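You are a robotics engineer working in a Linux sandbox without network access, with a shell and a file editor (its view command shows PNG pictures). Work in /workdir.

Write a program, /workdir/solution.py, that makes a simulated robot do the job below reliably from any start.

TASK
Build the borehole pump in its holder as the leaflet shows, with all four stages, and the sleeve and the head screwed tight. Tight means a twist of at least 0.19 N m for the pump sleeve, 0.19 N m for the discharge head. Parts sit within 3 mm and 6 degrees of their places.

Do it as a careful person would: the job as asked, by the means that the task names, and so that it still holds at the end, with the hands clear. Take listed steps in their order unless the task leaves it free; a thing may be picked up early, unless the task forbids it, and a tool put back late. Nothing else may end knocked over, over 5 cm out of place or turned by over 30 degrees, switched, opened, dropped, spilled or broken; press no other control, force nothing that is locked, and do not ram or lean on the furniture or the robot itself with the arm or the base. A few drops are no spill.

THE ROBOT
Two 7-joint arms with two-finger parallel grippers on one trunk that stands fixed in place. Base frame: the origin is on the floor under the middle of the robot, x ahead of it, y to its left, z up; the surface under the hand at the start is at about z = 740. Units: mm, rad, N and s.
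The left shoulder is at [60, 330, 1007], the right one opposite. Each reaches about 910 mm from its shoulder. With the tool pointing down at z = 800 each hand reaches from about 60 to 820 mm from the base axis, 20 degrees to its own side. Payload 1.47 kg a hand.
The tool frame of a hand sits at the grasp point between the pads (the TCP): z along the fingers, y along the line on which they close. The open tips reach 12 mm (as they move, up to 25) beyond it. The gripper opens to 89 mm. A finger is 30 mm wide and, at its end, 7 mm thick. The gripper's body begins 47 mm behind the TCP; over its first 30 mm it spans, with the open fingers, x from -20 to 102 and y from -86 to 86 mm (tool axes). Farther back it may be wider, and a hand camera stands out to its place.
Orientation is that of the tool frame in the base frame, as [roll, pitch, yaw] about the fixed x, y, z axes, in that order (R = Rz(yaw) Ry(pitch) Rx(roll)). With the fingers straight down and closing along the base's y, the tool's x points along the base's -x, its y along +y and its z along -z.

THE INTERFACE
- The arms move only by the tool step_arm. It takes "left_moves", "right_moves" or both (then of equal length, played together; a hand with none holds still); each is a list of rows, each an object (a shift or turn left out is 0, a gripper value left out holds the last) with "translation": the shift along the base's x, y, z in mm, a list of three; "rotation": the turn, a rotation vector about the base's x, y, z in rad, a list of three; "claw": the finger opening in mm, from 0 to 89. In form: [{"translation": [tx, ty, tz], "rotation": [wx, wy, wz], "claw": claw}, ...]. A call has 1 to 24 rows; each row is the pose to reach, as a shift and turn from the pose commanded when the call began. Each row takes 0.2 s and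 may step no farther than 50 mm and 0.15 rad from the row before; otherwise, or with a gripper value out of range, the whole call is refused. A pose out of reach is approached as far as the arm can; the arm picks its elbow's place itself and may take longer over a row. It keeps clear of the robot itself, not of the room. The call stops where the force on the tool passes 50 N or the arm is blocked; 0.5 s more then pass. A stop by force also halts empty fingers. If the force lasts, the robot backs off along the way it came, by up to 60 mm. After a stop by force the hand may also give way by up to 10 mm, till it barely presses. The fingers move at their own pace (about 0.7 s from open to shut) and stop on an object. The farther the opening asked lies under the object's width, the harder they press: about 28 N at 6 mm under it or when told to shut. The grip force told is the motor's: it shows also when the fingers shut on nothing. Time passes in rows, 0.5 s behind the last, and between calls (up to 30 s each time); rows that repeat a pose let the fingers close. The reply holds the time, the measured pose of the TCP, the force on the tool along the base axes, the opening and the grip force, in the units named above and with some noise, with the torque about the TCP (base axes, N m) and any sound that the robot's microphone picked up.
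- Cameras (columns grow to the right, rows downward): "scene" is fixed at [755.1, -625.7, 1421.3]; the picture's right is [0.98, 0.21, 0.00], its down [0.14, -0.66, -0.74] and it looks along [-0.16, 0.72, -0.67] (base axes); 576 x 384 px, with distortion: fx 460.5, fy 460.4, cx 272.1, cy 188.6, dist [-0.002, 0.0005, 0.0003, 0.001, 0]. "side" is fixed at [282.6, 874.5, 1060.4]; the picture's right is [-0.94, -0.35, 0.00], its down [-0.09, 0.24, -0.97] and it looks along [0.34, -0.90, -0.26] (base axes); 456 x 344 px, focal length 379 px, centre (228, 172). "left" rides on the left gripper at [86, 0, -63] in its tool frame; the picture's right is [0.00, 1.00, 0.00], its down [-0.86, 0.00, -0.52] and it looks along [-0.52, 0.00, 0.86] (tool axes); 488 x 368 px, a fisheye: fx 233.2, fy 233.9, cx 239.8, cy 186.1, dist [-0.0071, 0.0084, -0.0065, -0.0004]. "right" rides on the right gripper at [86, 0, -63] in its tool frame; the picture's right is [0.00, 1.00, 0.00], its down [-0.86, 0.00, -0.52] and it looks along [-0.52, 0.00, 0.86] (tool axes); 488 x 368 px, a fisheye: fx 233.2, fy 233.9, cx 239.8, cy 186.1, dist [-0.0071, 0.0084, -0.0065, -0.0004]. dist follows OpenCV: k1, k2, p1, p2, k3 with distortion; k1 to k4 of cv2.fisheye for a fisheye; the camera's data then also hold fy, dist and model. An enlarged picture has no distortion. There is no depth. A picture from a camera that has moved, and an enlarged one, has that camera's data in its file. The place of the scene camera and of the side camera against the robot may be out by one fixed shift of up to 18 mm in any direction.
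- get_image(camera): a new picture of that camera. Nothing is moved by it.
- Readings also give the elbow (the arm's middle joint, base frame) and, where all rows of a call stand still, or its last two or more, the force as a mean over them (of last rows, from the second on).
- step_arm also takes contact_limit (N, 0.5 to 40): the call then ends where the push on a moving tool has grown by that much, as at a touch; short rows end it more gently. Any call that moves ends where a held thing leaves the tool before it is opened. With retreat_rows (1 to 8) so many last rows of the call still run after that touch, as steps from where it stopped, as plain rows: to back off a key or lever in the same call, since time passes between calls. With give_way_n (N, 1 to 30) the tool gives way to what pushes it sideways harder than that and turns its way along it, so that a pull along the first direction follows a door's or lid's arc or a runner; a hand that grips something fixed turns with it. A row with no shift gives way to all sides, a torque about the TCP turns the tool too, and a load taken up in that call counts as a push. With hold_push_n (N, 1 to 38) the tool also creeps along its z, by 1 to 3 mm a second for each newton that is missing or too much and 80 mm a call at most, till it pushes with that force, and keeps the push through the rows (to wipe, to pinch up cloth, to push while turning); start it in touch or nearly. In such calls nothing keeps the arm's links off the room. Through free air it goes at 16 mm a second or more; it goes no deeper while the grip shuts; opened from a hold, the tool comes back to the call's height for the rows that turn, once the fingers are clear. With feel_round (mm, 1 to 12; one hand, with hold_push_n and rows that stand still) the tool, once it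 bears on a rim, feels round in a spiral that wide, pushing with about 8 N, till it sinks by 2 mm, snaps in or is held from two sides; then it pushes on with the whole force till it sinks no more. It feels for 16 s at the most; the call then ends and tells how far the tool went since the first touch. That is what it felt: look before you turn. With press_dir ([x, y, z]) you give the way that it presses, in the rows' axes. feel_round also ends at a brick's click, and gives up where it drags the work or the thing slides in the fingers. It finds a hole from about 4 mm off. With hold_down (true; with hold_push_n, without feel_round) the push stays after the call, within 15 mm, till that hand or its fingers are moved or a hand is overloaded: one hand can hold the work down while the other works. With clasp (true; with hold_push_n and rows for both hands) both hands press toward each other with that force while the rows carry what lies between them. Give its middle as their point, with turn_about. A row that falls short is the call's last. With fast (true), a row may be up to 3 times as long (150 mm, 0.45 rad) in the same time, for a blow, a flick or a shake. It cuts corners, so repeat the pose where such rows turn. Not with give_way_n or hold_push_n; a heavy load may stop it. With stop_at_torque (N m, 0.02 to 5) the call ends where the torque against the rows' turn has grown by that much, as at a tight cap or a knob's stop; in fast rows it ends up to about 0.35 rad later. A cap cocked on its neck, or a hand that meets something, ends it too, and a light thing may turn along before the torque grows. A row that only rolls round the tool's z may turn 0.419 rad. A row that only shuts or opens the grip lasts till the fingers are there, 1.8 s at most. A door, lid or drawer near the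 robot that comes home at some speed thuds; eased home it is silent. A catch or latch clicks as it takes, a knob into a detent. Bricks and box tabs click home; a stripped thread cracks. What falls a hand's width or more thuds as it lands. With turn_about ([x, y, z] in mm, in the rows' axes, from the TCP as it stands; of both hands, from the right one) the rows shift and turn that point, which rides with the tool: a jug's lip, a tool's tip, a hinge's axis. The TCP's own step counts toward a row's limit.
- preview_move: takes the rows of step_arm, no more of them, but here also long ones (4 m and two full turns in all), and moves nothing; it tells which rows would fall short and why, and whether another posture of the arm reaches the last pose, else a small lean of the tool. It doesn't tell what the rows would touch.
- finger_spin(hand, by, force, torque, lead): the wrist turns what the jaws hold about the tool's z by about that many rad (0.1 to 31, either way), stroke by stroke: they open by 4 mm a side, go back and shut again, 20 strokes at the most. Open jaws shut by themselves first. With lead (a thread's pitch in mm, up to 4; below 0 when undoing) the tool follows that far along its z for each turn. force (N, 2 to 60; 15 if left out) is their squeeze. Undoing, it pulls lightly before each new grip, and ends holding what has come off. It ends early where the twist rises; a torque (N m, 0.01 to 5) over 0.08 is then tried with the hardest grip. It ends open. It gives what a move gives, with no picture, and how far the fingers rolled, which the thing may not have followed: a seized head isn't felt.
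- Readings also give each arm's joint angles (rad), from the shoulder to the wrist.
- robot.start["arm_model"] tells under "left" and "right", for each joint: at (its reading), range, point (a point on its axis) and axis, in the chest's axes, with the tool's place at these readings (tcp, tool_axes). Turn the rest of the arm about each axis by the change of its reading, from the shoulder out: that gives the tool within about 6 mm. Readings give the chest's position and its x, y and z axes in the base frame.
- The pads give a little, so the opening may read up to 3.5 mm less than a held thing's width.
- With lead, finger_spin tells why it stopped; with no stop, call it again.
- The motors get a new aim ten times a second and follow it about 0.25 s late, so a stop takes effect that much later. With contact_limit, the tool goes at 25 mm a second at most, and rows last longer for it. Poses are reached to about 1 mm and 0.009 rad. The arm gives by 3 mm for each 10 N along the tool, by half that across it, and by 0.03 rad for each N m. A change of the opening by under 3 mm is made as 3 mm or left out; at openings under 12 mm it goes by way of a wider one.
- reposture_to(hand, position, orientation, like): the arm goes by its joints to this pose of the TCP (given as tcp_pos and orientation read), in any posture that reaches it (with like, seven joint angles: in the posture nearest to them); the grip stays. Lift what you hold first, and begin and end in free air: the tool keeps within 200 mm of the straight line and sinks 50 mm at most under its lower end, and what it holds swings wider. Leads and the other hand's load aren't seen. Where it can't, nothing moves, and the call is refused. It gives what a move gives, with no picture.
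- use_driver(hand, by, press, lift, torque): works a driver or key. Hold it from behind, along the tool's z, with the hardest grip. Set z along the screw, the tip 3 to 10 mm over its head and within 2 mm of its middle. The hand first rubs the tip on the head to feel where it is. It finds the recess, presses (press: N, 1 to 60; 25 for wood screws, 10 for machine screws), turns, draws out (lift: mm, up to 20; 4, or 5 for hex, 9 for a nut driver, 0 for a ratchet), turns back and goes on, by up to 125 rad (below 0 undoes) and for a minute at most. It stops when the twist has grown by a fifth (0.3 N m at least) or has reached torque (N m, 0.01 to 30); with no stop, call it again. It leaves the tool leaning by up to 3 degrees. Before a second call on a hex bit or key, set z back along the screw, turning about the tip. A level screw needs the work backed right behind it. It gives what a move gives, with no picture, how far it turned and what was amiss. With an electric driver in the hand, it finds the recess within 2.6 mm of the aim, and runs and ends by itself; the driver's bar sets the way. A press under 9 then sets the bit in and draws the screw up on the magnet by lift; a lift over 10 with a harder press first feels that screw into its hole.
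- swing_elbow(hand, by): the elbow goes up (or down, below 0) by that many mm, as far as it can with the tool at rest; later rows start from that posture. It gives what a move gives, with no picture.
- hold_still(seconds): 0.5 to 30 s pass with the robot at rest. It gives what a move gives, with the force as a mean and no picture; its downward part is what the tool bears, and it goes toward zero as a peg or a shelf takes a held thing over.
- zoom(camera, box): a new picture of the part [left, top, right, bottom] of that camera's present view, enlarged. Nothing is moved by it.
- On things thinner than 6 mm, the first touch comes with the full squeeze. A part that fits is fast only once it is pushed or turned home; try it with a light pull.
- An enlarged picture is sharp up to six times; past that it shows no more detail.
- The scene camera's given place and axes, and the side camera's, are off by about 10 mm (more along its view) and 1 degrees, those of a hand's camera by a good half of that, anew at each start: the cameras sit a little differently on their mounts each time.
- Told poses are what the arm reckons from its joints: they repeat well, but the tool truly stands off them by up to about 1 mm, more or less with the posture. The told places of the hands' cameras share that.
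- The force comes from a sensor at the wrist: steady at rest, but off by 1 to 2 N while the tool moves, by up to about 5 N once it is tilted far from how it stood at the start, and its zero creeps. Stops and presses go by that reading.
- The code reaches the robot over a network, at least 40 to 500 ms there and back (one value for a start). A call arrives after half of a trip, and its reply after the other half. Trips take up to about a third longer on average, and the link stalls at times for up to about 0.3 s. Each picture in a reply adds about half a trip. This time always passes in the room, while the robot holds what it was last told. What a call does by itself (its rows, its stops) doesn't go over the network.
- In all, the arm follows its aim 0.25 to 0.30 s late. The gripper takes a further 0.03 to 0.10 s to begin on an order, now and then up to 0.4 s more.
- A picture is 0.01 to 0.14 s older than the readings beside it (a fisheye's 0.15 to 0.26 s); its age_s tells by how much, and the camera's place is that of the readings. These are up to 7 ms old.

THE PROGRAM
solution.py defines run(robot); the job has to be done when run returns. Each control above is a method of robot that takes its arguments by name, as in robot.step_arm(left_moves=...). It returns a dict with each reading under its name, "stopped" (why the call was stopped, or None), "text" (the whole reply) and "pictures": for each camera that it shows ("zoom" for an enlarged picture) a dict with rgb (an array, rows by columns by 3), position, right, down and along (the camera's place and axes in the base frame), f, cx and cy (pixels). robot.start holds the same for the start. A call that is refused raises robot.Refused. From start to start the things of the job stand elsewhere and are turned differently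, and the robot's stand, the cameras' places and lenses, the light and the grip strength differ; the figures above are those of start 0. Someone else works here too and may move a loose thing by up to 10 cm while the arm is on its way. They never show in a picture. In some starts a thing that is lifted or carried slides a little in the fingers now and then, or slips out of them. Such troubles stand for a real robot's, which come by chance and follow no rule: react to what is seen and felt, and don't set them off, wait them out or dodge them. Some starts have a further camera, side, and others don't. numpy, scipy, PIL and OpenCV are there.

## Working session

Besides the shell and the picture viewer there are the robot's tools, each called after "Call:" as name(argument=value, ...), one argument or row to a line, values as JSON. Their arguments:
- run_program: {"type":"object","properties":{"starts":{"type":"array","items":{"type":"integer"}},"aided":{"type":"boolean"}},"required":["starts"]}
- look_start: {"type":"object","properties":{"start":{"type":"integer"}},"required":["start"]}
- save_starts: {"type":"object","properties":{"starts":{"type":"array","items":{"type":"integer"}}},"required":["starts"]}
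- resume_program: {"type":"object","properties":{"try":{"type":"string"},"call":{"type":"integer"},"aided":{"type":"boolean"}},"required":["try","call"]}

Start 0 reads:
clock: 0.0
left_tcp_pos: [476.7, 241.9, 988.1]
left_orientation: [3.14, 0.002, -3.139]
left_wrist_force: [0.0, 0.0, 0.0]
left_moment: [0.0, 0.0, 0.0]
left_grip_width: 88.8
left_gripper_force: 0.0
left_joint angles: [1.573, -0.51, -1.171, 2.128, -0.492, 1.265, -2.527]
left_elbow: [109.0, 455.0, 1273.1]
right_tcp_pos: [425.5, -181.9, 1016.9]
right_orientation: [3.14, 0.002, 3.142]
right_wrist_force: [0.0, 0.0, 0.0]
right_moment: [0.0, 0.0, 0.0]
right_grip_width: 88.8
right_gripper_force: 0.0
right_joint angles: [1.426, -0.475, -0.873, 2.171, -0.372, 1.306, -2.429]
right_elbow: [85.0, -439.0, 1283.1]
chest position: [0.0, 0.0, 1007.1]
chest axes: [[1.0, -0.0004, 0.0], [0.0004, 1.0, 0.0], [0.0, 0.0, 1.0]]
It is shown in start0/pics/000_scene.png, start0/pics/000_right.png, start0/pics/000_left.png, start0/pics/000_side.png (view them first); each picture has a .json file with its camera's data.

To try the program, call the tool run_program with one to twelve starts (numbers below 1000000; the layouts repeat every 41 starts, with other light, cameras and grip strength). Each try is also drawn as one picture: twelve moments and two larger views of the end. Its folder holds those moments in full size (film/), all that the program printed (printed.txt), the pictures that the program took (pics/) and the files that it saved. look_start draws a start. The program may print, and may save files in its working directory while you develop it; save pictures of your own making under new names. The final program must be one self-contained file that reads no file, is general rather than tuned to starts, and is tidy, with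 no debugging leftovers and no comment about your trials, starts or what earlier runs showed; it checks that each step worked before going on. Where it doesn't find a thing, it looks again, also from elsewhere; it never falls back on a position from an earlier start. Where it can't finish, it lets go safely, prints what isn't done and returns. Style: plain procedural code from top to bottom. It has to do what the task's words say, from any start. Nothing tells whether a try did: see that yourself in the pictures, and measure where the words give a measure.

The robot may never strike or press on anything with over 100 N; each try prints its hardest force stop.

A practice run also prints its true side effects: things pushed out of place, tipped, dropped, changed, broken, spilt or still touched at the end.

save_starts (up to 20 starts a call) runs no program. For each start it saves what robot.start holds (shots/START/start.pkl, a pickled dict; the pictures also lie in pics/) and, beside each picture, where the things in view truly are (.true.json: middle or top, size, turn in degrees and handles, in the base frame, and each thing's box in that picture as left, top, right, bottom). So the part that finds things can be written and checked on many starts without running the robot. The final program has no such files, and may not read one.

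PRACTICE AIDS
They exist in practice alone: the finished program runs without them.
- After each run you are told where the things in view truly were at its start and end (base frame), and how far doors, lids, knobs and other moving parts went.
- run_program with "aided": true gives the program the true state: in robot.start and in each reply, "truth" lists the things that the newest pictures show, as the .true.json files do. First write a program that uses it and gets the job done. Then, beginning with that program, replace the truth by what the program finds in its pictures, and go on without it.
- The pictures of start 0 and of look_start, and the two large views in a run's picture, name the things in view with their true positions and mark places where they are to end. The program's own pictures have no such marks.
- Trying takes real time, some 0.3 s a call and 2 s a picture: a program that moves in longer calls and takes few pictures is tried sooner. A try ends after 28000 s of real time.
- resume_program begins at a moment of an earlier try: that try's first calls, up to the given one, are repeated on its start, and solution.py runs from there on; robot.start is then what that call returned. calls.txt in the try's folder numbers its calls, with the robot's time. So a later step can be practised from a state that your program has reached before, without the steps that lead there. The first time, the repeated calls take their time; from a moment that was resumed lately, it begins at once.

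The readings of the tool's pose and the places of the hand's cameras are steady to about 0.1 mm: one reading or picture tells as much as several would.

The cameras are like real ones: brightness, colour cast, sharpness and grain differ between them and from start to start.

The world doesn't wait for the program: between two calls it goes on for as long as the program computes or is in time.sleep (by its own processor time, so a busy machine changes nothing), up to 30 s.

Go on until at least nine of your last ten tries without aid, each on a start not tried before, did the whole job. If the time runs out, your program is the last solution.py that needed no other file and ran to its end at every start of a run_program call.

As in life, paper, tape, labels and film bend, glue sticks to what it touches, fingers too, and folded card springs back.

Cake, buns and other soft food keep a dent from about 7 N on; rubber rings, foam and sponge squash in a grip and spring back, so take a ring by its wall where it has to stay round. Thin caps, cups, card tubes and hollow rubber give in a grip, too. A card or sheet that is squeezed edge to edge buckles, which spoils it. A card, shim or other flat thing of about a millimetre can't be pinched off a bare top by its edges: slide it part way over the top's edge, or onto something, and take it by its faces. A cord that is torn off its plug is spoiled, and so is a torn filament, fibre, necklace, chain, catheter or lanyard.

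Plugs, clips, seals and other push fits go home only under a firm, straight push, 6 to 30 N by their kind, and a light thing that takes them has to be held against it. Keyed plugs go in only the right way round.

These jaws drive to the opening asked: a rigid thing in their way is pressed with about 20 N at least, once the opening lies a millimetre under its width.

```bash
cd /workdir; ls -laR . | head -60; nproc; free -g; python3 -c "import cv2, numpy, scipy; print(cv2.__version__, numpy.__version__, scipy.__version__)"; python3 --version
```

```text
.:
total 16
drwxr-xr-x  4 agent agent 4096 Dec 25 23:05 .
drwxr-xr-x 22 root  root  4096 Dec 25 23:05 ..
drwxr-xr-x  2 agent agent 4096 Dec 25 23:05 pics
drwxr-xr-x  3 agent agent 4096 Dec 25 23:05 start0

./pics:
total 8
drwxr-xr-x 2 agent agent 4096 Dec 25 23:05 .
drwxr-xr-x 4 agent agent 4096 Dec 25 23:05 ..

./start0:
total 12
drwxr-xr-x 3 agent agent 4096 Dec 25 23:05 .
drwxr-xr-x 4 agent agent 4096 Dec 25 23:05 ..
drwxr-xr-x 2 agent agent 4096 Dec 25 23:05 pics

./start0/pics:
total 1084
drwxr-xr-x 2 agent agent   4096 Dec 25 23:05 .
drwxr-xr-x 3 agent agent   4096 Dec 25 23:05 ..
-rw-r--r-- 1 agent agent    272 Jan  1  1970 000_left.json
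-rw-r--r-- 1 agent agent 251006 Jan  1  1970 000_left.png
-rw-r--r-- 1 agent agent    269 Jan  1  1970 000_right.json
-rw-r--r-- 1 agent agent 229569 Jan  1  1970 000_right.png
-rw-r--r-- 1 agent agent    272 Jan  1  1970 000_scene.json
-rw-r--r-- 1 agent agent 341472 Jan  1  1970 000_scene.png
-rw-r--r-- 1 agent agent    196 Jan  1  1970 000_side.json
-rw-r--r-- 1 agent agent 250939 Jan  1  1970 000_side.png
2
               total        used        free      shared  buff/cache   available
Mem:               3           0           3           0           0           3
Swap:              0           0           0
4.12.0 2.3.5 1.16.1
Python 3.13.15
```

View /workdir/start0/pics/000_scene.png

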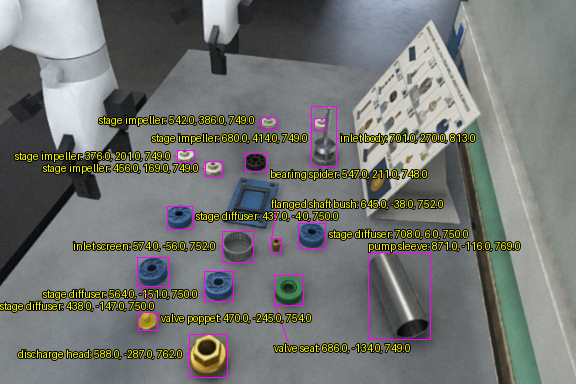

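View /workdir/start0/pics/000_right.png

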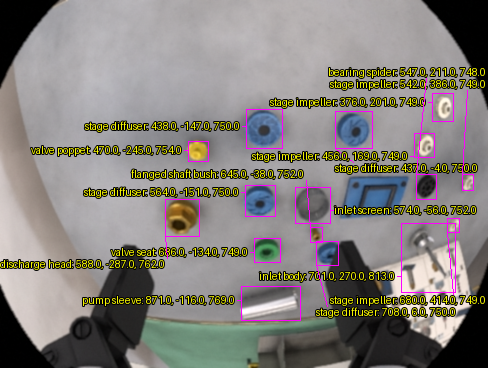

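View /workdir/start0/pics/000_left.png

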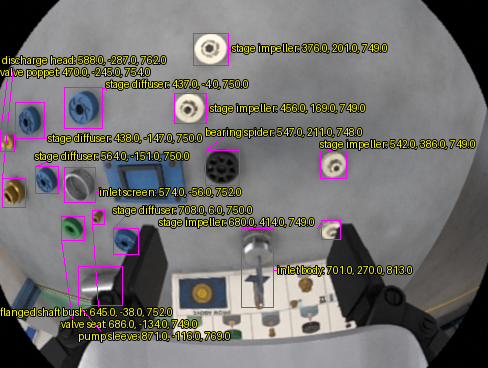

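View /workdir/start0/pics/000_side.png

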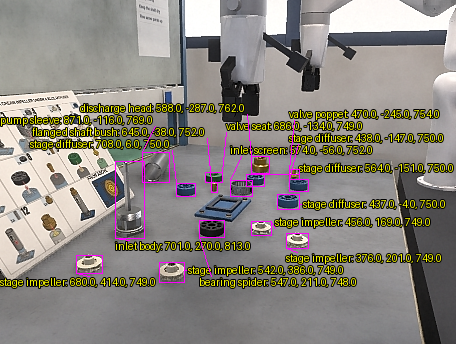

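Call:
save_starts(
  starts=[0,1,2,3,4,5,6,7,8,9,10,11,12,13,14,15,16,17,18,19],
)

```text
shots/0: start.pkl, pics/000_scene.true.json, pics/000_right.true.json, pics/000_left.true.json, pics/000_side.true.json
shots/1: start.pkl, pics/000_scene.true.json, pics/000_right.true.json, pics/000_left.true.json, pics/000_side.true.json
shots/2: start.pkl, pics/000_scene.true.json, pics/000_right.true.json, pics/000_left.true.json, pics/000_side.true.json
shots/3: start.pkl, pics/000_scene.true.json, pics/000_right.true.json, pics/000_left.true.json, pics/000_side.true.json
shots/4: start.pkl, pics/000_scene.true.json, pics/000_right.true.json, pics/000_left.true.json, pics/000_side.true.json
shots/5: start.pkl, pics/000_scene.true.json, pics/000_right.true.json, pics/000_left.true.json, pics/000_side.true.json
shots/6: start.pkl, pics/000_scene.true.json, pics/000_right.true.json, pics/000_left.true.json, pics/000_side.true.json
shots/7: start.pkl, pics/000_scene.true.json, pics/000_right.true.json, pics/000_left.true.json, pics/000_side.true.json
shots/8: start.pkl, pics/000_scene.true.json, pics/000_right.true.json, pics/000_left.true.json, pics/000_side.true.json
shots/9: start.pkl, pics/000_scene.true.json, pics/000_right.true.json, pics/000_left.true.json, pics/000_side.true.json
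shots/10: start.pkl, pics/000_scene.true.json, pics/000_right.true.json, pics/000_left.true.json, pics/000_side.true.json
shots/11: start.pkl, pics/000_scene.true.json, pics/000_right.true.json, pics/000_left.true.json, pics/000_side.true.json
shots/12: start.pkl, pics/000_scene.true.json, pics/000_right.true.json, pics/000_left.true.json, pics/000_side.true.json
shots/13: start.pkl, pics/000_scene.true.json, pics/000_right.true.json, pics/000_left.true.json, pics/000_side.true.json
shots/14: start.pkl, pics/000_scene.true.json, pics/000_right.true.json, pics/000_left.true.json, pics/000_side.true.json
shots/15: start.pkl, pics/000_scene.true.json, pics/000_right.true.json, pics/000_left.true.json, pics/000_side.true.json
shots/16: start.pkl, pics/000_scene.true.json, pics/000_right.true.json, pics/000_left.true.json, pics/000_side.true.json
shots/17: start.pkl, pics/000_scene.true.json, pics/000_right.true.json, pics/000_left.true.json, pics/000_side.true.json
shots/18: start.pkl, pics/000_scene.true.json, pics/000_right.true.json, pics/000_left.true.json, pics/000_side.true.json
shots/19: start.pkl, pics/000_scene.true.json, pics/000_right.true.json, pics/000_left.true.json, pics/000_side.true.json
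```

```bash
cd /workdir; for f in start0/pics/*.json; do echo $f; cat $f; echo; done; pip list 2>/dev/null; which gcc g++ cc
```

```text
start0/pics/000_left.json
{"position": [390.3, 241.4, 1051.5], "right": [-0.0005, 1.0, 0.0012], "down": [0.8549, -0.0001, 0.5189], "along": [0.5189, 0.0013, -0.8549], "f": 233.2, "cx": 239.8, "cy": 186.1, "fy": 233.9, "dist": [-0.0071, 0.0084, -0.0065, -0.0004], "model": "fisheye", "age_s": 0.216}
start0/pics/000_right.json
{"position": [339.8, -181.5, 1079.7], "right": [0.0007, 1.0, 0.0007], "down": [0.855, -0.001, 0.5186], "along": [0.5186, 0.0002, -0.855], "f": 233.2, "cx": 239.8, "cy": 186.1, "fy": 233.9, "dist": [-0.0071, 0.0084, -0.0065, -0.0004], "model": "fisheye", "age_s": 0.159}
start0/pics/000_scene.json
{"position": [755.1, -625.7, 1421.3], "right": [0.9775, 0.2108, 0.0], "down": [0.1415, -0.6562, -0.7412], "along": [-0.1562, 0.7245, -0.6713], "f": 460.5, "cx": 272.1, "cy": 188.6, "fy": 460.4, "dist": [-0.002, 0.0005, 0.0003, 0.001, 0], "model": "radial", "age_s": 0.033}
start0/pics/000_side.json
{"position": [282.6, 874.5, 1060.4], "right": [-0.9365, -0.3507, 0.0], "down": [-0.0907, 0.2421, -0.966], "along": [0.3388, -0.9046, -0.2586], "f": 378.7, "cx": 228.0, "cy": 172.0, "age_s": 0.054}which: no gcc in (/usr/local/sbin:/usr/local/bin:/usr/sbin:/usr/bin:/sbin:/bin)
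which: no g++ in (/usr/local/sbin:/usr/local/bin:/usr/sbin:/usr/bin:/sbin:/bin)
which: no cc in (/usr/local/sbin:/usr/local/bin:/usr/sbin:/usr/bin:/sbin:/bin)
```

Call:
save_starts(
  starts=[20,21,22,23,24,25,26,27,28,29,30],
)

```text
shots/20: start.pkl, pics/000_scene.true.json, pics/000_right.true.json, pics/000_left.true.json, pics/000_side.true.json
shots/21: start.pkl, pics/000_scene.true.json, pics/000_right.true.json, pics/000_left.true.json, pics/000_side.true.json
shots/22: start.pkl, pics/000_scene.true.json, pics/000_right.true.json, pics/000_left.true.json, pics/000_side.true.json
shots/23: start.pkl, pics/000_scene.true.json, pics/000_right.true.json, pics/000_left.true.json, pics/000_side.true.json
shots/24: start.pkl, pics/000_scene.true.json, pics/000_right.true.json, pics/000_left.true.json, pics/000_side.true.json
shots/25: start.pkl, pics/000_scene.true.json, pics/000_right.true.json, pics/000_left.true.json, pics/000_side.true.json
shots/26: start.pkl, pics/000_scene.true.json, pics/000_right.true.json, pics/000_left.true.json, pics/000_side.true.json
shots/27: start.pkl, pics/000_scene.true.json, pics/000_right.true.json, pics/000_left.true.json, pics/000_side.true.json
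shots/28: start.pkl, pics/000_scene.true.json, pics/000_right.true.json, pics/000_left.true.json, pics/000_side.true.json
shots/29: start.pkl, pics/000_scene.true.json, pics/000_right.true.json, pics/000_left.true.json, pics/000_side.true.json
shots/30: start.pkl, pics/000_scene.true.json, pics/000_right.true.json, pics/000_left.true.json, pics/000_side.true.json
```

```bash
cd /workdir; ls -R shots/0; cat shots/0/pics/000_scene.true.json; python3 -c "
import pickle
d=pickle.load(open('shots/0/start.pkl','rb'))
for k,v in d.items():
    if k=='pictures':
        for c,p in v.items(): print(c,{a:(b if a!='rgb' else b.shape) for a,b in p.items()})
    else: print(k,repr(v))
"
```

```text
shots/0:
pics
start.pkl

shots/0/pics:
000_left.json
000_left.png
000_left.true.json
000_right.json
000_right.png
000_right.true.json
000_scene.json
000_scene.png
000_scene.true.json
000_side.json
000_side.png
000_side.true.json
{"time_s": 0.0, "things": [{"name": "inlet body", "centre": [701.0, 270.0, 813.0], "size": [58.0, 58.0, 146.0], "yaw": 64.0, "tilt": 0, "foot_top_z": [740.0, 886.0], "box": [311, 106, 336, 166]}, {"name": "inlet screen", "centre": [574.0, -56.0, 752.0], "size": [58.0, 58.0, 24.0], "yaw": 141.0, "tilt": 0, "foot_top_z": [740.0, 764.0], "box": [222, 231, 253, 262]}, {"name": "stage impeller", "centre": [376.0, 201.0, 749.0], "size": [40.0, 40.0, 19.0], "yaw": 68.0, "tilt": 0, "foot_top_z": [740.0, 759.0], "box": [177, 150, 194, 162]}, {"name": "stage diffuser", "centre": [437.0, -4.0, 750.0], "size": [51.0, 48.0, 20.0], "yaw": 56.0, "tilt": 0, "foot_top_z": [740.0, 760.0], "box": [167, 206, 192, 229]}, {"name": "stage impeller", "centre": [456.0, 169.0, 749.0], "size": [40.0, 40.0, 19.0], "yaw": 44.0, "tilt": 0, "foot_top_z": [740.0, 759.0], "box": [205, 161, 222,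 176]}, {"name": "stage diffuser", "centre": [564.0, -151.0, 750.0], "size": [51.0, 48.0, 20.0], "yaw": 159.0, "tilt": 0, "foot_top_z": [740.0, 760.0], "box": [204, 271, 233, 301]}, {"name": "stage impeller", "centre": [542.0, 386.0, 749.0], "size": [40.0, 40.0, 19.0], "yaw": -54.0, "tilt": 0, "foot_top_z": [740.0, 759.0], "box": [261, 117, 276, 129]}, {"name": "stage diffuser", "centre": [438.0, -147.0, 750.0], "size": [51.0, 48.0, 20.0], "yaw": -41.0, "tilt": 0, "foot_top_z": [740.0, 760.0], "box": [137, 257, 168, 286]}, {"name": "stage impeller", "centre": [680.0, 414.0, 749.0], "size": [40.0, 40.0, 19.0], "yaw": -106.0, "tilt": 0, "foot_top_z": [740.0, 759.0], "box": [314, 118, 325, 130]}, {"name": "stage diffuser", "centre": [708.0, 6.0, 750.0], "size": [51.0, 48.0, 20.0], "yaw": -106.0, "tilt": 0, "foot_top_z": [740.0, 760.0], "box": [298, 223, 325, 248]}, {"name": "bearing spider", "centre": [547.0, 211.0, 748.0], "size": [51.0, 48.0, 16.0], "yaw": 155.0, "tilt": 0, "foot_top_z": [740.0, 756.0], "box": [245, 153, 266, 171]}, {"name": "flanged shaft bush", "centre": [645.0, -38.0, 752.0], "size": [18.0, 18.0, 24.0], "yaw": -169.0, "tilt": 0, "foot_top_z": [740.0, 764.0], "box": [271, 238, 281, 252]}, {"name": "valve seat", "centre": [686.0, -134.0, 749.0], "size": [51.0, 48.0, 18.0], "yaw": 7.0, "tilt": 0, "foot_top_z": [740.0, 758.0], "box": [274, 275, 303, 305]}, {"name": "valve poppet", "centre": [470.0, -245.0, 754.0], "size": [30.0, 30.0, 28.0], "yaw": 154.0, "tilt": 0, "foot_top_z": [740.0, 768.0], "box": [138, 312, 157, 330]}, {"name": "pump sleeve", "centre": [871.0, -116.0, 769.0], "size": [58.0, 58.0, 136.0], "yaw": 19.0, "tilt": 90, "foot_top_z": [740.0, 798.0], "box": [368, 252, 430, 339]}, {"name": "discharge head", "centre": [588.0, -287.0, 762.0], "size":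 [58.0, 58.0, 44.0], "yaw": -83.0, "tilt": 0, "foot_top_z": [740.0, 784.0], "box": [189, 334, 227, 377]}]}stopped None
text 'clock: 0.0\nleft_tcp_pos: [476.7, 241.9, 988.1]\nleft_orientation: [3.14, 0.002, -3.139]\nleft_wrist_force: [0.0, 0.0, 0.0]\nleft_moment: [0.0, 0.0, 0.0]\nleft_grip_width: 88.8\nleft_gripper_force: 0.0\nleft_joint angles: [1.573, -0.51, -1.171, 2.128, -0.492, 1.265, -2.527]\nleft_elbow: [109.0, 455.0, 1273.1]\nright_tcp_pos: [425.5, -181.9, 1016.9]\nright_orientation: [3.14, 0.002, 3.142]\nright_wrist_force: [0.0, 0.0, 0.0]\nright_moment: [0.0, 0.0, 0.0]\nright_grip_width: 88.8\nright_gripper_force: 0.0\nright_joint angles: [1.426, -0.475, -0.873, 2.171, -0.372, 1.306, -2.429]\nright_elbow: [85.0, -439.0, 1283.1]\nchest position: [0.0, 0.0, 1007.1]\nchest axes: [[1.0, -0.0004, 0.0], [0.0004, 1.0, 0.0], [0.0, 0.0, 1.0]]'
clock 0.0
left_tcp_pos [476.7, 241.9, 988.1]
left_orientation [3.14, 0.002, -3.139]
left_wrist_force [0.0, 0.0, 0.0]
left_moment [0.0, 0.0, 0.0]
left_grip_width 88.8
left_gripper_force 0.0
left_joint angles [1.573, -0.51, -1.171, 2.128, -0.492, 1.265, -2.527]
left_elbow [109.0, 455.0, 1273.1]
right_tcp_pos [425.5, -181.9, 1016.9]
right_orientation [3.14, 0.002, 3.142]
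right_wrist_force [0.0, 0.0, 0.0]
right_moment [0.0, 0.0, 0.0]
right_grip_width 88.8
right_gripper_force 0.0
right_joint angles [1.426, -0.475, -0.873, 2.171, -0.372, 1.306, -2.429]
right_elbow [85.0, -439.0, 1283.1]
chest position [0.0, 0.0, 1007.1]
chest axes [[1.0, -0.0004, 0.0], [0.0004, 1.0, 0.0], [0.0, 0.0, 1.0]]
scene {'position': array([ 755.1, -625.7, 1421.3]), 'right': array([0.9775, 0.2108, 0.    ]), 'down': array([ 0.1415, -0.6562, -0.7412]), 'along': array([-0.1562,  0.7245, -0.6713]), 'f': 460.5, 'cx': 272.1, 'cy': 188.6, 'fy': 460.4, 'dist': array([-0.002 ,  0.0005,  0.0003,  0.001 ,  0.    ]), 'model': 'radial', 'age_s': 0.033, 'rgb': (384, 576, 3)}
right {'position': array([ 339.8, -181.5, 1079.7]), 'right': array([7.e-04, 1.e+00, 7.e-04]), 'down': array([ 0.855 , -0.001 ,  0.5186]), 'along': array([ 5.186e-01,  2.000e-04, -8.550e-01]), 'f': 233.2, 'cx': 239.8, 'cy': 186.1, 'fy': 233.9, 'dist': array([-0.0071,  0.0084, -0.0065, -0.0004]), 'model': 'fisheye', 'age_s': 0.159, 'rgb': (368, 488, 3)}
left {'position': array([ 390.3,  241.4, 1051.5]), 'right': array([-5.0e-04,  1.0e+00,  1.2e-03]), 'down': array([ 8.549e-01, -1.000e-04,  5.189e-01]), 'along': array([ 0.5189,  0.0013, -0.8549]), 'f': 233.2, 'cx': 239.8, 'cy': 186.1, 'fy': 233.9, 'dist': array([-0.0071,  0.0084, -0.0065, -0.0004]), 'model': 'fisheye', 'age_s': 0.216, 'rgb': (368, 488, 3)}
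side {'position': array([ 282.6,  874.5, 1060.4]), 'right': array([-0.9365, -0.3507,  0.    ]), 'down': array([-0.0907,  0.2421, -0.966 ]), 'along': array([ 0.3388, -0.9046, -0.2586]), 'f': 378.7, 'cx': 228.0, 'cy': 172.0, 'age_s': 0.054, 'rgb': (344, 456, 3)}
arm_model {'left': {'at': [1.57341, -0.50946, -1.17181, 2.12773, -0.49288, 1.26467, -2.52793], 'range': [[-3.05433, 3.05433], [-2.02458, 2.05949], [-3.05433, 3.05433], [-0.05236, 3.15905], [-3.05433, 3.05433], [-1.65806, 3.10669], [-3.05433, 3.05433]], 'point': [[60.0, 330.0, 0.0], [60.0, 330.0, 0.0], [60.4, 472.9, 255.8], [108.7, 455.0, 265.7], [413.9, 285.5, 228.0], [413.9, 285.5, 228.0], [476.3, 241.9, 131.0]], 'axis': [[0.0, 0.0, -1.0], [1.0, -0.0026, 0.0], [-0.0012, -0.4877, -0.873], [0.3905, 0.8035, -0.4494], [-0.7808, 0.5476, 0.3006], [0.5747, 0.8183, 0.0021], [-0.0018, -0.0013, 1.0]], 'slides': [False, False, False, False, False, False, False], 'tcp': [476.6, 242.1, -18.8], 'tool_axes': [[-1.0, -0.0013, -0.0018], [-0.0013, 1.0, 0.0013], [0.0018, 0.0013, -1.0]]}, 'right': {'at': [1.42576, -0.47543, -0.87266, 2.17136, -0.3721, 1.3062, -2.42985], 'range': [[-3.05433, 3.05433], [-2.02458, 2.05949], [-3.05433, 3.05433], [-0.05236, 3.15905], [-3.05433, 3.05433], [-1.65806, 3.10669], [-3.05433, 3.05433]], 'point': [[60.0, -330.0, 0.0], [60.0, -330.0, 0.0], [40.6, -462.7, 260.5], [84.7, -438.8, 275.9], [367.7, -231.7, 256.7], [367.7, -231.7, 256.7], [425.4, -182.0, 159.9]], 'axis': [[0.0, 0.0, 1.0], [-0.9895, 0.1446, 0.0], [-0.0662, -0.4529, 0.8891], [-0.5375, 0.7669, 0.3507], [0.7309, 0.6311, -0.2597], [-0.6536, 0.7568, -0.0004], [0.0016, 0.0009, -1.0]], 'slides': [False, False, False, False, False, False, False], 'tcp': [425.6, -181.8, 10.1], 'tool_axes': [[-1.0, -0.0006, -0.0016], [-0.0006, 1.0, 0.0009], [0.0016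, 0.0009, -1.0]]}}
```

Call:
save_starts(
  starts=[31,32,33,34,35,36,37,38,39,40],
)

```text
shots/31: start.pkl, pics/000_scene.true.json, pics/000_right.true.json, pics/000_left.true.json, pics/000_side.true.json
shots/32: start.pkl, pics/000_scene.true.json, pics/000_right.true.json, pics/000_left.true.json, pics/000_side.true.json
shots/33: start.pkl, pics/000_scene.true.json, pics/000_right.true.json, pics/000_left.true.json, pics/000_side.true.json
shots/34: start.pkl, pics/000_scene.true.json, pics/000_right.true.json, pics/000_left.true.json, pics/000_side.true.json
shots/35: start.pkl, pics/000_scene.true.json, pics/000_right.true.json, pics/000_left.true.json, pics/000_side.true.json
shots/36: start.pkl, pics/000_scene.true.json, pics/000_right.true.json, pics/000_left.true.json, pics/000_side.true.json
shots/37: start.pkl, pics/000_scene.true.json, pics/000_right.true.json, pics/000_left.true.json, pics/000_side.true.json
shots/38: start.pkl, pics/000_scene.true.json, pics/000_right.true.json, pics/000_left.true.json, pics/000_side.true.json
shots/39: start.pkl, pics/000_scene.true.json, pics/000_right.true.json, pics/000_left.true.json, pics/000_side.true.json
shots/40: start.pkl, pics/000_scene.true.json, pics/000_right.true.json, pics/000_left.true.json, pics/000_side.true.json
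```

```bash
cd /workdir; cat > solution.py <<'E'
import numpy as np
from PIL import Image
def run(robot):
    r=robot.zoom(camera='side',box=[0,85,200,285]); print(r['text'])
    print({k:(v if k!='rgb' else v.shape) for k,v in r['pictures']['zoom'].items()})
    r=robot.zoom(camera='scene',box=[340,10,500,230])
    print({k:(v if k!='rgb' else v.shape) for k,v in r['pictures']['zoom'].items()})
    r=robot.step_arm(left_moves=[{'translation':[0,-10*i,10*i],'rotation':[0,-0.05*i,0]} for i in range(1,9)])
    print(r['text']); print(r.keys(), r['pictures'].keys())
    r=robot.get_image(camera='left')
    r=robot.zoom(camera='left',box=[144,110,344,260])
    print({k:(v if k!='rgb' else v.shape) for k,v in r['pictures']['zoom'].items()})
    print(r['text'])
    print(robot.start.keys())
E
```

```text
(no output)
```

Call:
run_program(
  starts=[0],
  aided=true,
)

```text
start 0: the program ran to its end; ended at 4 s after 5 calls; force stops 0; side effects: none; picture: runs/004_start0/film.png
truly, at the start (base frame, mm): inlet body middle [701.0, 270.0, 813.0], turned 64.0 degrees; inlet screen middle [574.0, -56.0, 752.0], turned 141.0 degrees; stage impeller middle [376.0, 201.0, 749.0], turned 68.0 degrees; stage diffuser middle [437.0, -4.0, 750.0], turned 56.0 degrees; stage impeller middle [456.0, 169.0, 749.0], turned 44.0 degrees; stage diffuser middle [564.0, -151.0, 750.0], turned 159.0 degrees; stage impeller middle [542.0, 386.0, 749.0], turned -54.0 degrees; stage diffuser middle [438.0, -147.0, 750.0], turned -41.0 degrees; stage impeller middle [680.0, 414.0, 749.0], turned -106.0 degrees; stage diffuser middle [708.0, 6.0, 750.0], turned -106.0 degrees; bearing spider middle [547.0, 211.0, 748.0], turned 155.0 degrees; flanged shaft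 bush middle [645.0, -38.0, 752.0], turned -169.0 degrees; valve seat middle [686.0, -134.0, 749.0], turned 7.0 degrees; valve poppet middle [470.0, -245.0, 754.0], turned 154.0 degrees; pump sleeve middle [871.0, -116.0, 769.0], turned 19.0 degrees; discharge head middle [588.0, -287.0, 762.0], turned -83.0 degrees
truly, at the end (base frame, mm): inlet body middle [701.0, 270.0, 813.0], turned 64.0 degrees; inlet screen middle [574.0, -56.0, 752.0], turned 141.0 degrees; stage impeller middle [376.0, 201.0, 749.0], turned 68.0 degrees; stage diffuser middle [437.0, -4.0, 750.0], turned 56.0 degrees; stage impeller middle [456.0, 169.0, 749.0], turned 44.0 degrees; stage diffuser middle [564.0, -151.0, 750.0], turned 159.0 degrees; stage impeller middle [542.0, 386.0, 749.0], turned -54.0 degrees; stage diffuser middle [438.0, -147.0, 750.0], turned -41.0 degrees; stage impeller middle [680.0, 414.0, 749.0], turned -106.0 degrees; stage diffuser middle [708.0, 6.0, 750.0], turned -106.0 degrees; bearing spider middle [547.0, 211.0, 748.0], turned 155.0 degrees; flanged shaft bush middle [645.0, -38.0, 752.0], turned -169.0 degrees; valve seat middle [686.0, -134.0, 749.0], turned 7.0 degrees; valve poppet middle [470.0, -245.0, 754.0], turned 154.0 degrees; pump sleeve middle [871.0, -116.0, 769.0], turned 19.0 degrees; discharge head middle [588.0, -287.0, 762.0], turned -83.0 degrees
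.72 times; it has an f, cx and cy of its own
{'position': array([ 282.6,  874.5, 1060.4]), 'right': array([-0.9365, -0.3507,  0.    ]), 'down': array([-0.0907,  0.2421, -0.966 ]), 'along': array([ 0.3388, -0.9046, -0.2586]), 'f': 651.4, 'cx': 392.2, 'cy': 149.6, 'age_s': 0.054, 'rgb': (344, 456, 3)}
{'position': array([ 755.1, -625.7, 1421.3]), 'right': array([0.9775, 0.2108, 0.    ]), 'down': array([ 0.1415, -0.6562, -0.7412]), 'along': array([-0.1562,  0.7245, -0.6713]), 'f': 803.3, 'cx': 41.7, 'cy': 311.7, 'age_s': 0.053, 'rgb': (384, 576, 3)}
clock: 3.2
left_tcp_pos: [476.3, 161.9, 1068.5]
left_orientation: [3.14, 0.4, -3.136]
left_wrist_force: [-0.4, -0.1, -0.3]
left_moment: [-0.02, -0.08, 0.02]
left_grip_width: 88.8
left_gripper_force: 0.1
left_joint angles: [1.419, -0.56, -0.763, 2.21, -0.709, 1.114, -2.213]
left_elbow: [76.9, 457.1, 1274.9]
right_tcp_pos: [425.5, -181.9, 1016.9]
right_orientation: [3.141, 0.002, 3.142]
right_wrist_force: [-0.2, 0.0, 0.1]
right_moment: [-0.01, -0.02, 0.0]
right_grip_width: 88.8
right_gripper_force: 0.1
right_joint angles: [1.426, -0.476, -0.873, 2.171, -0.372, 1.307, -2.429]
right_elbow: [85.0, -439.0, 1283.1]
left joints allow a turn about the tool's z of: [1.047, -5.76]
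chest position: [0.0, 0.0, 1007.1]
chest axes: [[1.0, 0.0, 0.0], [0.0, 1.0, 0.0], [0.0, 0.0, 1.0]]
dict_keys(['stopped', 'text', 'clock', 'left_tcp_pos', 'left_orientation', 'left_wrist_force', 'left_moment', 'left_grip_width', 'left_gripper_force', 'left_joint angles', 'left_elbow', 'right_tcp_pos', 'right_orientation', 'right_wrist_force', 'right_moment', 'right_grip_width', 'right_gripper_force', 'right_joint angles', 'right_elbow', "left joints allow a turn about the tool's z of", 'chest position', 'chest axes', 'truth', 'pictures']) dict_keys([])
{'position': array([ 372.3,  161.1, 1093.5]), 'right': array([-4.2e-03,  1.0e+00,  2.0e-04]), 'down': array([0.5868, 0.0023, 0.8098]), 'along': array([ 0.8098,  0.0034, -0.5868]), 'f': 511.6, 'cx': 232.1, 'cy': 246.8, 'age_s': 0.225, 'rgb': (488, 488, 3)}
2.19 times; it has an f, cx and cy of its own
dict_keys(['stopped', 'text', 'clock', 'left_tcp_pos', 'left_orientation', 'left_wrist_force', 'left_moment', 'left_grip_width', 'left_gripper_force', 'left_joint angles', 'left_elbow', 'right_tcp_pos', 'right_orientation', 'right_wrist_force', 'right_moment', 'right_grip_width', 'right_gripper_force', 'right_joint angles', 'right_elbow', 'chest position', 'chest axes', 'truth', 'pictures', 'arm_model'])
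```

```bash
cd /workdir; ls -R runs/004_start0; cat runs/004_start0/printed.txt | head -20; cat runs/004_start0/calls.txt
```

```text
runs/004_start0:
calls.txt
film
film.png
pics
printed.txt
solution.py

runs/004_start0/film:
00_0s.png
01_0s.png
02_0s.png
03_0s.png
04_0s.png
05_0s.png
06_4s.png
07_4s.png
08_4s.png
09_4s.png
10_4s.png
11_4s.png

runs/004_start0/pics:
000_left.json
000_left.png
000_right.json
000_right.png
000_scene.json
000_scene.png
000_side.json
000_side.png
001_zoom.json
001_zoom.png
002_zoom.json
002_zoom.png
004_left.json
004_left.png
005_zoom.json
005_zoom.png
1.72 times; it has an f, cx and cy of its own
{'position': array([ 282.6,  874.5, 1060.4]), 'right': array([-0.9365, -0.3507,  0.    ]), 'down': array([-0.0907,  0.2421, -0.966 ]), 'along': array([ 0.3388, -0.9046, -0.2586]), 'f': 651.4, 'cx': 392.2, 'cy': 149.6, 'age_s': 0.054, 'rgb': (344, 456, 3)}
{'position': array([ 755.1, -625.7, 1421.3]), 'right': array([0.9775, 0.2108, 0.    ]), 'down': array([ 0.1415, -0.6562, -0.7412]), 'along': array([-0.1562,  0.7245, -0.6713]), 'f': 803.3, 'cx': 41.7, 'cy': 311.7, 'age_s': 0.053, 'rgb': (384, 576, 3)}
clock: 3.2
left_tcp_pos: [476.3, 161.9, 1068.5]
left_orientation: [3.14, 0.4, -3.136]
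left_wrist_force: [-0.4, -0.1, -0.3]
left_moment: [-0.02, -0.08, 0.02]
left_grip_width: 88.8
left_gripper_force: 0.1
left_joint angles: [1.419, -0.56, -0.763, 2.21, -0.709, 1.114, -2.213]
left_elbow: [76.9, 457.1, 1274.9]
right_tcp_pos: [425.5, -181.9, 1016.9]
right_orientation: [3.141, 0.002, 3.142]
right_wrist_force: [-0.2, 0.0, 0.1]
right_moment: [-0.01, -0.02, 0.0]
right_grip_width: 88.8
right_gripper_force: 0.1
right_joint angles: [1.426, -0.476, -0.873, 2.171, -0.372, 1.307, -2.429]
right_elbow: [85.0, -439.0, 1283.1]
1 0.2 s zoom
2 0.6 s zoom
3 3.2 s step_arm
4 3.4 s get_image
5 3.8 s zoom
```

View /workdir/runs/004_start0/film.png

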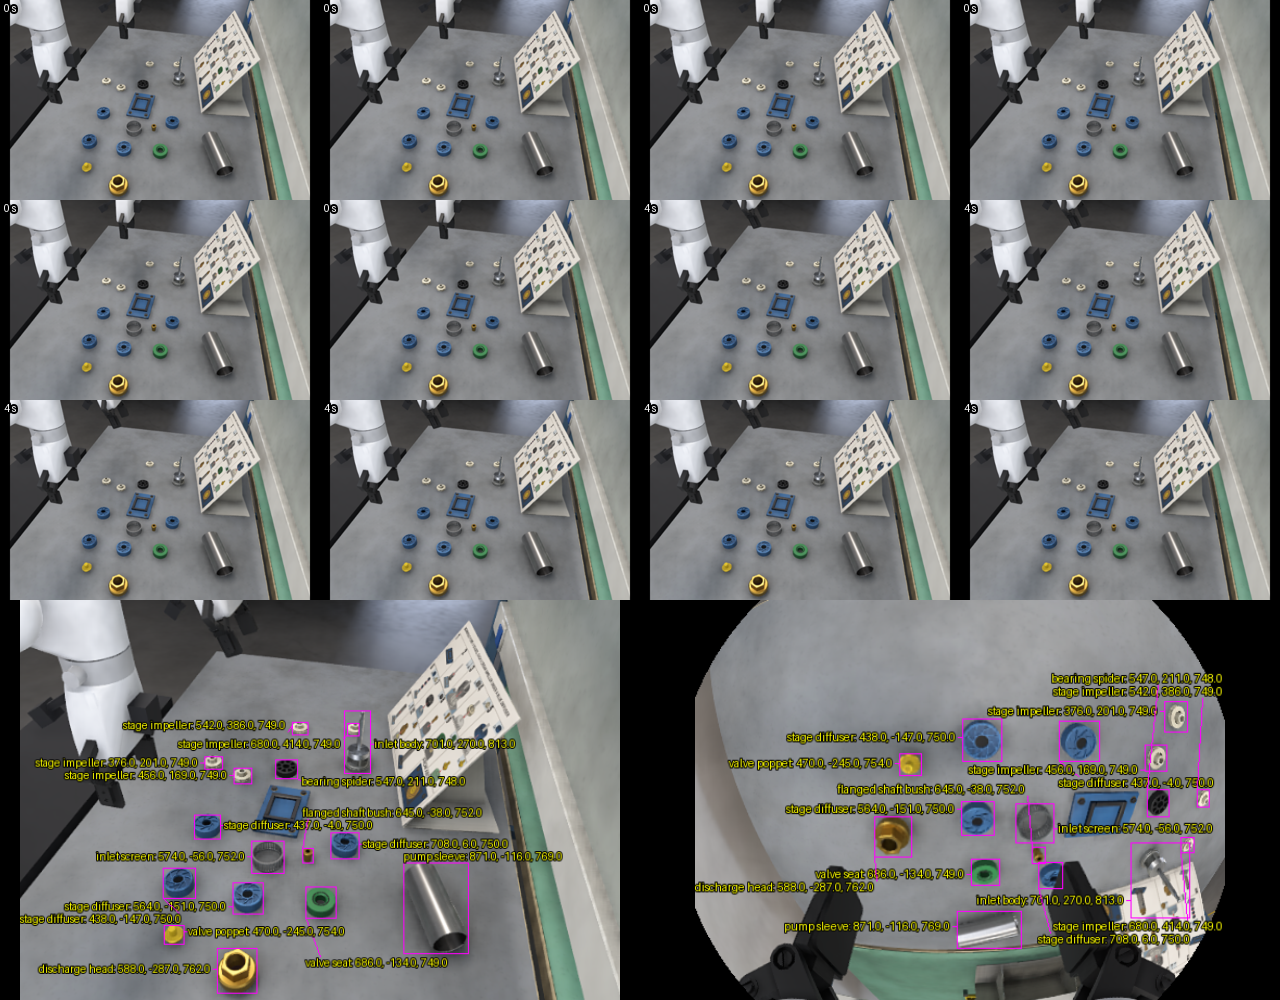

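View /workdir/runs/004_start0/pics/005_zoom.png

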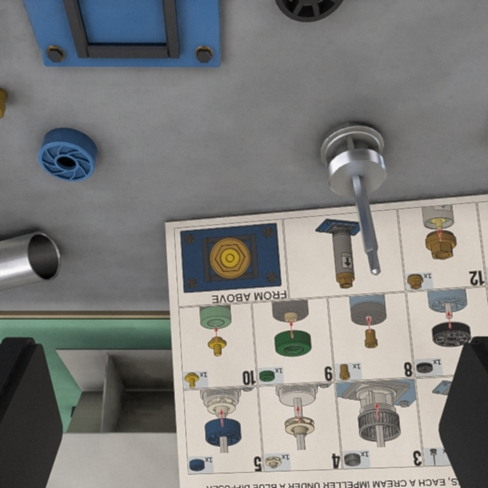

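View /workdir/runs/004_start0/pics/004_left.png

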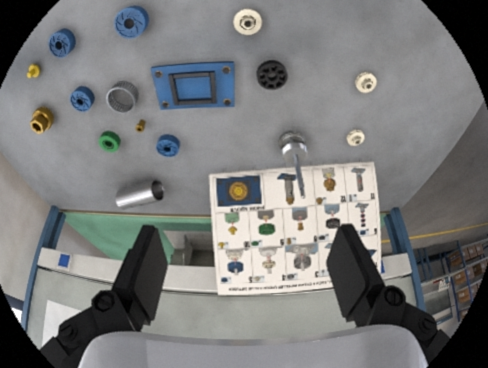

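```bash
cd /workdir; cat > solution.py <<'E'
import numpy as np
from PIL import Image
def run(robot):
    r=robot.step_arm(left_moves=[{'translation':[10*i,0,12*i],'rotation':[0,-0.05*i,0]} for i in range(1,11)])
    r=robot.get_image(camera='left')
    p=r['pictures']['left']
    for by in (130,180,230):
        for bx in (165,220,275,330):
            r=robot.zoom(camera='left',box=[bx,by,bx+70,by+70])
    r=robot.zoom(camera='left',box=[170,120,390,320])
E
```

```text
(no output)
```

Call:
run_program(
  starts=[0],
)

```text
start 0: the program ran to its end; ended at 8 s after 15 calls; force stops 0; side effects: none; picture: runs/005_start0/film.png
truly, at the start (base frame, mm): inlet body middle [701.0, 270.0, 813.0], turned 64.0 degrees; inlet screen middle [574.0, -56.0, 752.0], turned 141.0 degrees; stage impeller middle [376.0, 201.0, 749.0], turned 68.0 degrees; stage diffuser middle [437.0, -4.0, 750.0], turned 56.0 degrees; stage impeller middle [456.0, 169.0, 749.0], turned 44.0 degrees; stage diffuser middle [564.0, -151.0, 750.0], turned 159.0 degrees; stage impeller middle [542.0, 386.0, 749.0], turned -54.0 degrees; stage diffuser middle [438.0, -147.0, 750.0], turned -41.0 degrees; stage impeller middle [680.0, 414.0, 749.0], turned -106.0 degrees; stage diffuser middle [708.0, 6.0, 750.0], turned -106.0 degrees; bearing spider middle [547.0, 211.0, 748.0], turned 155.0 degrees; flanged shaft bush middle [645.0, -38.0, 752.0], turned -169.0 degrees; valve seat middle [686.0, -134.0, 749.0], turned 7.0 degrees; valve poppet middle [470.0, -245.0, 754.0], turned 154.0 degrees; pump sleeve middle [871.0, -116.0, 769.0], turned 19.0 degrees; discharge head middle [588.0, -287.0, 762.0], turned -83.0 degrees
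truly, at the end (base frame, mm): inlet body middle [701.0, 270.0, 813.0], turned 64.0 degrees; inlet screen middle [574.0, -56.0, 752.0], turned 141.0 degrees; stage impeller middle [376.0, 201.0, 749.0], turned 68.0 degrees; stage diffuser middle [437.0, -4.0, 750.0], turned 56.0 degrees; stage impeller middle [456.0, 169.0, 749.0], turned 44.0 degrees; stage diffuser middle [564.0, -151.0, 750.0], turned 159.0 degrees; stage impeller middle [542.0, 386.0, 749.0], turned -54.0 degrees; stage diffuser middle [438.0, -147.0, 750.0], turned -41.0 degrees; stage impeller middle [680.0, 414.0, 749.0], turned -106.0 degrees; stage diffuser middle [708.0, 6.0, 750.0], turned -106.0 degrees; bearing spider middle [547.0, 211.0, 748.0], turned 155.0 degrees; flanged shaft bush middle [645.0, -38.0, 752.0], turned -169.0 degrees; valve seat middle [686.0, -134.0, 749.0], turned 7.0 degrees; valve poppet middle [470.0, -245.0, 754.0], turned 154.0 degrees; pump sleeve middle [871.0, -116.0, 769.0], turned 19.0 degrees; discharge head middle [588.0, -287.0, 762.0], turned -83.0 degrees
```

```bash
cd /workdir; mkdir -p tmp; cat > mont.py <<'E'
import sys
from PIL import Image
def mont(files,out,cols=3,scale=1,rot=0):
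    ims=[Image.open(f).convert('RGB') for f in files]
    if rot: ims=[i.rotate(rot) for i in ims]
    if scale!=1: ims=[i.resize((int(i.width*scale),int(i.height*scale)),Image.LANCZOS) for i in ims]
    w=max(i.width for i in ims);h=max(i.height for i in ims)
    rows=(len(ims)+cols-1)//cols
    M=Image.new('RGB',(w*cols,h*rows))
    for k,i in enumerate(ims): M.paste(i,((k%cols)*w,(k//cols)*h))
    M.save(out)
if __name__=='__main__':
    mont(sys.argv[5:],sys.argv[1],int(sys.argv[2]),float(sys.argv[3]),int(sys.argv[4]))
E
ls runs/005_start0/pics/*.png; python3 mont.py tmp/a.png 1 2 180 runs/005_start0/pics/015_zoom.png;  python3 mont.py tmp/b.png 4 0.8 180 $(ls -r runs/005_start0/pics/0{03..14}_zoom.png)
```

```text
runs/005_start0/pics/000_left.png
runs/005_start0/pics/000_right.png
runs/005_start0/pics/000_scene.png
runs/005_start0/pics/000_side.png
runs/005_start0/pics/002_left.png
runs/005_start0/pics/003_zoom.png
runs/005_start0/pics/004_zoom.png
runs/005_start0/pics/005_zoom.png
runs/005_start0/pics/006_zoom.png
runs/005_start0/pics/007_zoom.png
runs/005_start0/pics/008_zoom.png
runs/005_start0/pics/010_zoom.png
runs/005_start0/pics/011_zoom.png
runs/005_start0/pics/012_zoom.png
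runs/005_start0/pics/013_zoom.png
runs/005_start0/pics/014_zoom.png
runs/005_start0/pics/015_zoom.png
runs/005_start0/pics/016_zoom.pngls: cannot access 'runs/005_start0/pics/009_zoom.png': No such file or directory
```

View /workdir/tmp/a.png

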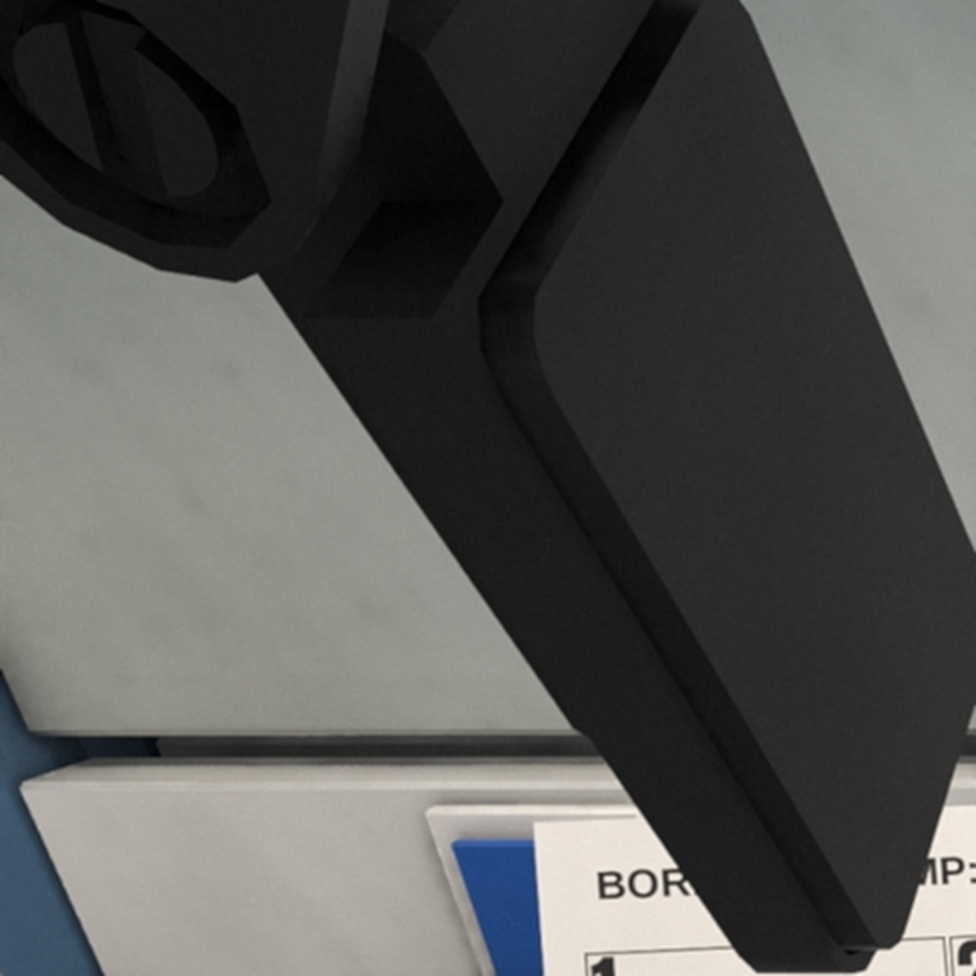

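View /workdir/tmp/b.png

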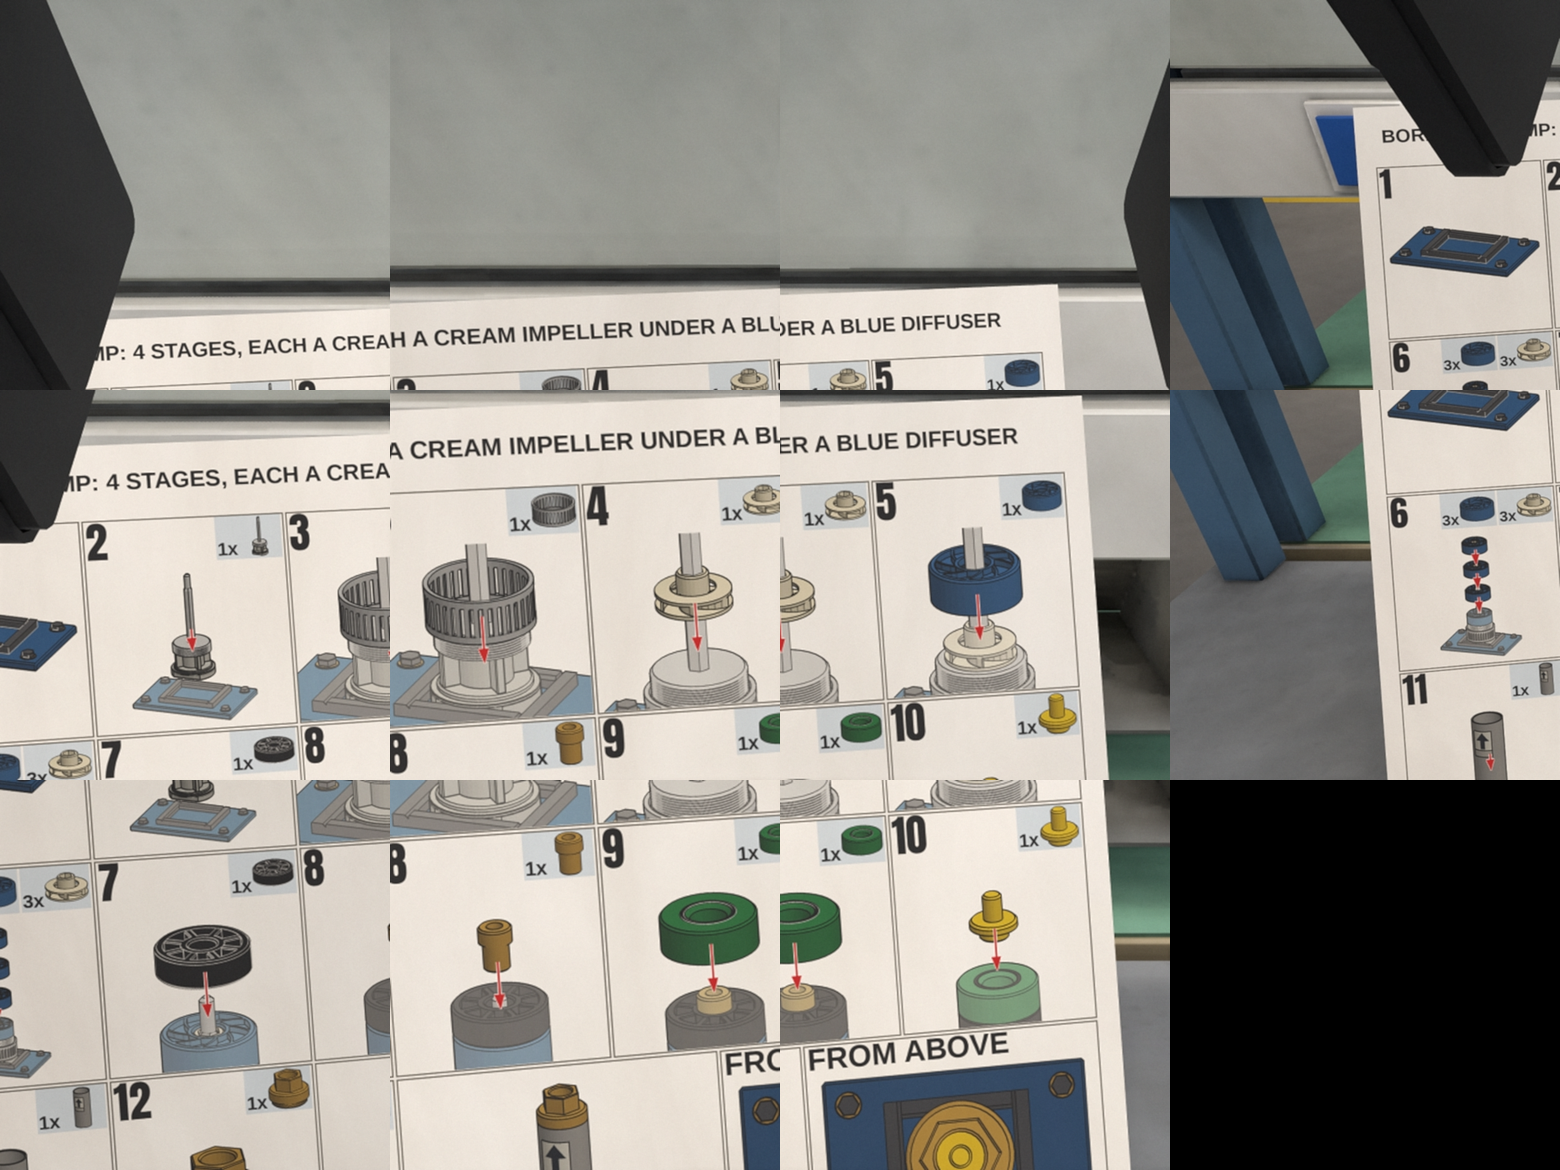

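```bash
cd /workdir; python3 mont.py tmp/a.png 1 2.5 180 runs/005_start0/pics/016_zoom.png; python3 mont.py tmp/b.png 2 1.5 180 runs/005_start0/pics/00{6,5}_zoom.png runs/005_start0/pics/00{4,3}_zoom.png; python3 mont.py tmp/c.png 4 0.8 0 shots/{1..16}/pics/000_scene.png
```

```text
(no output)
```

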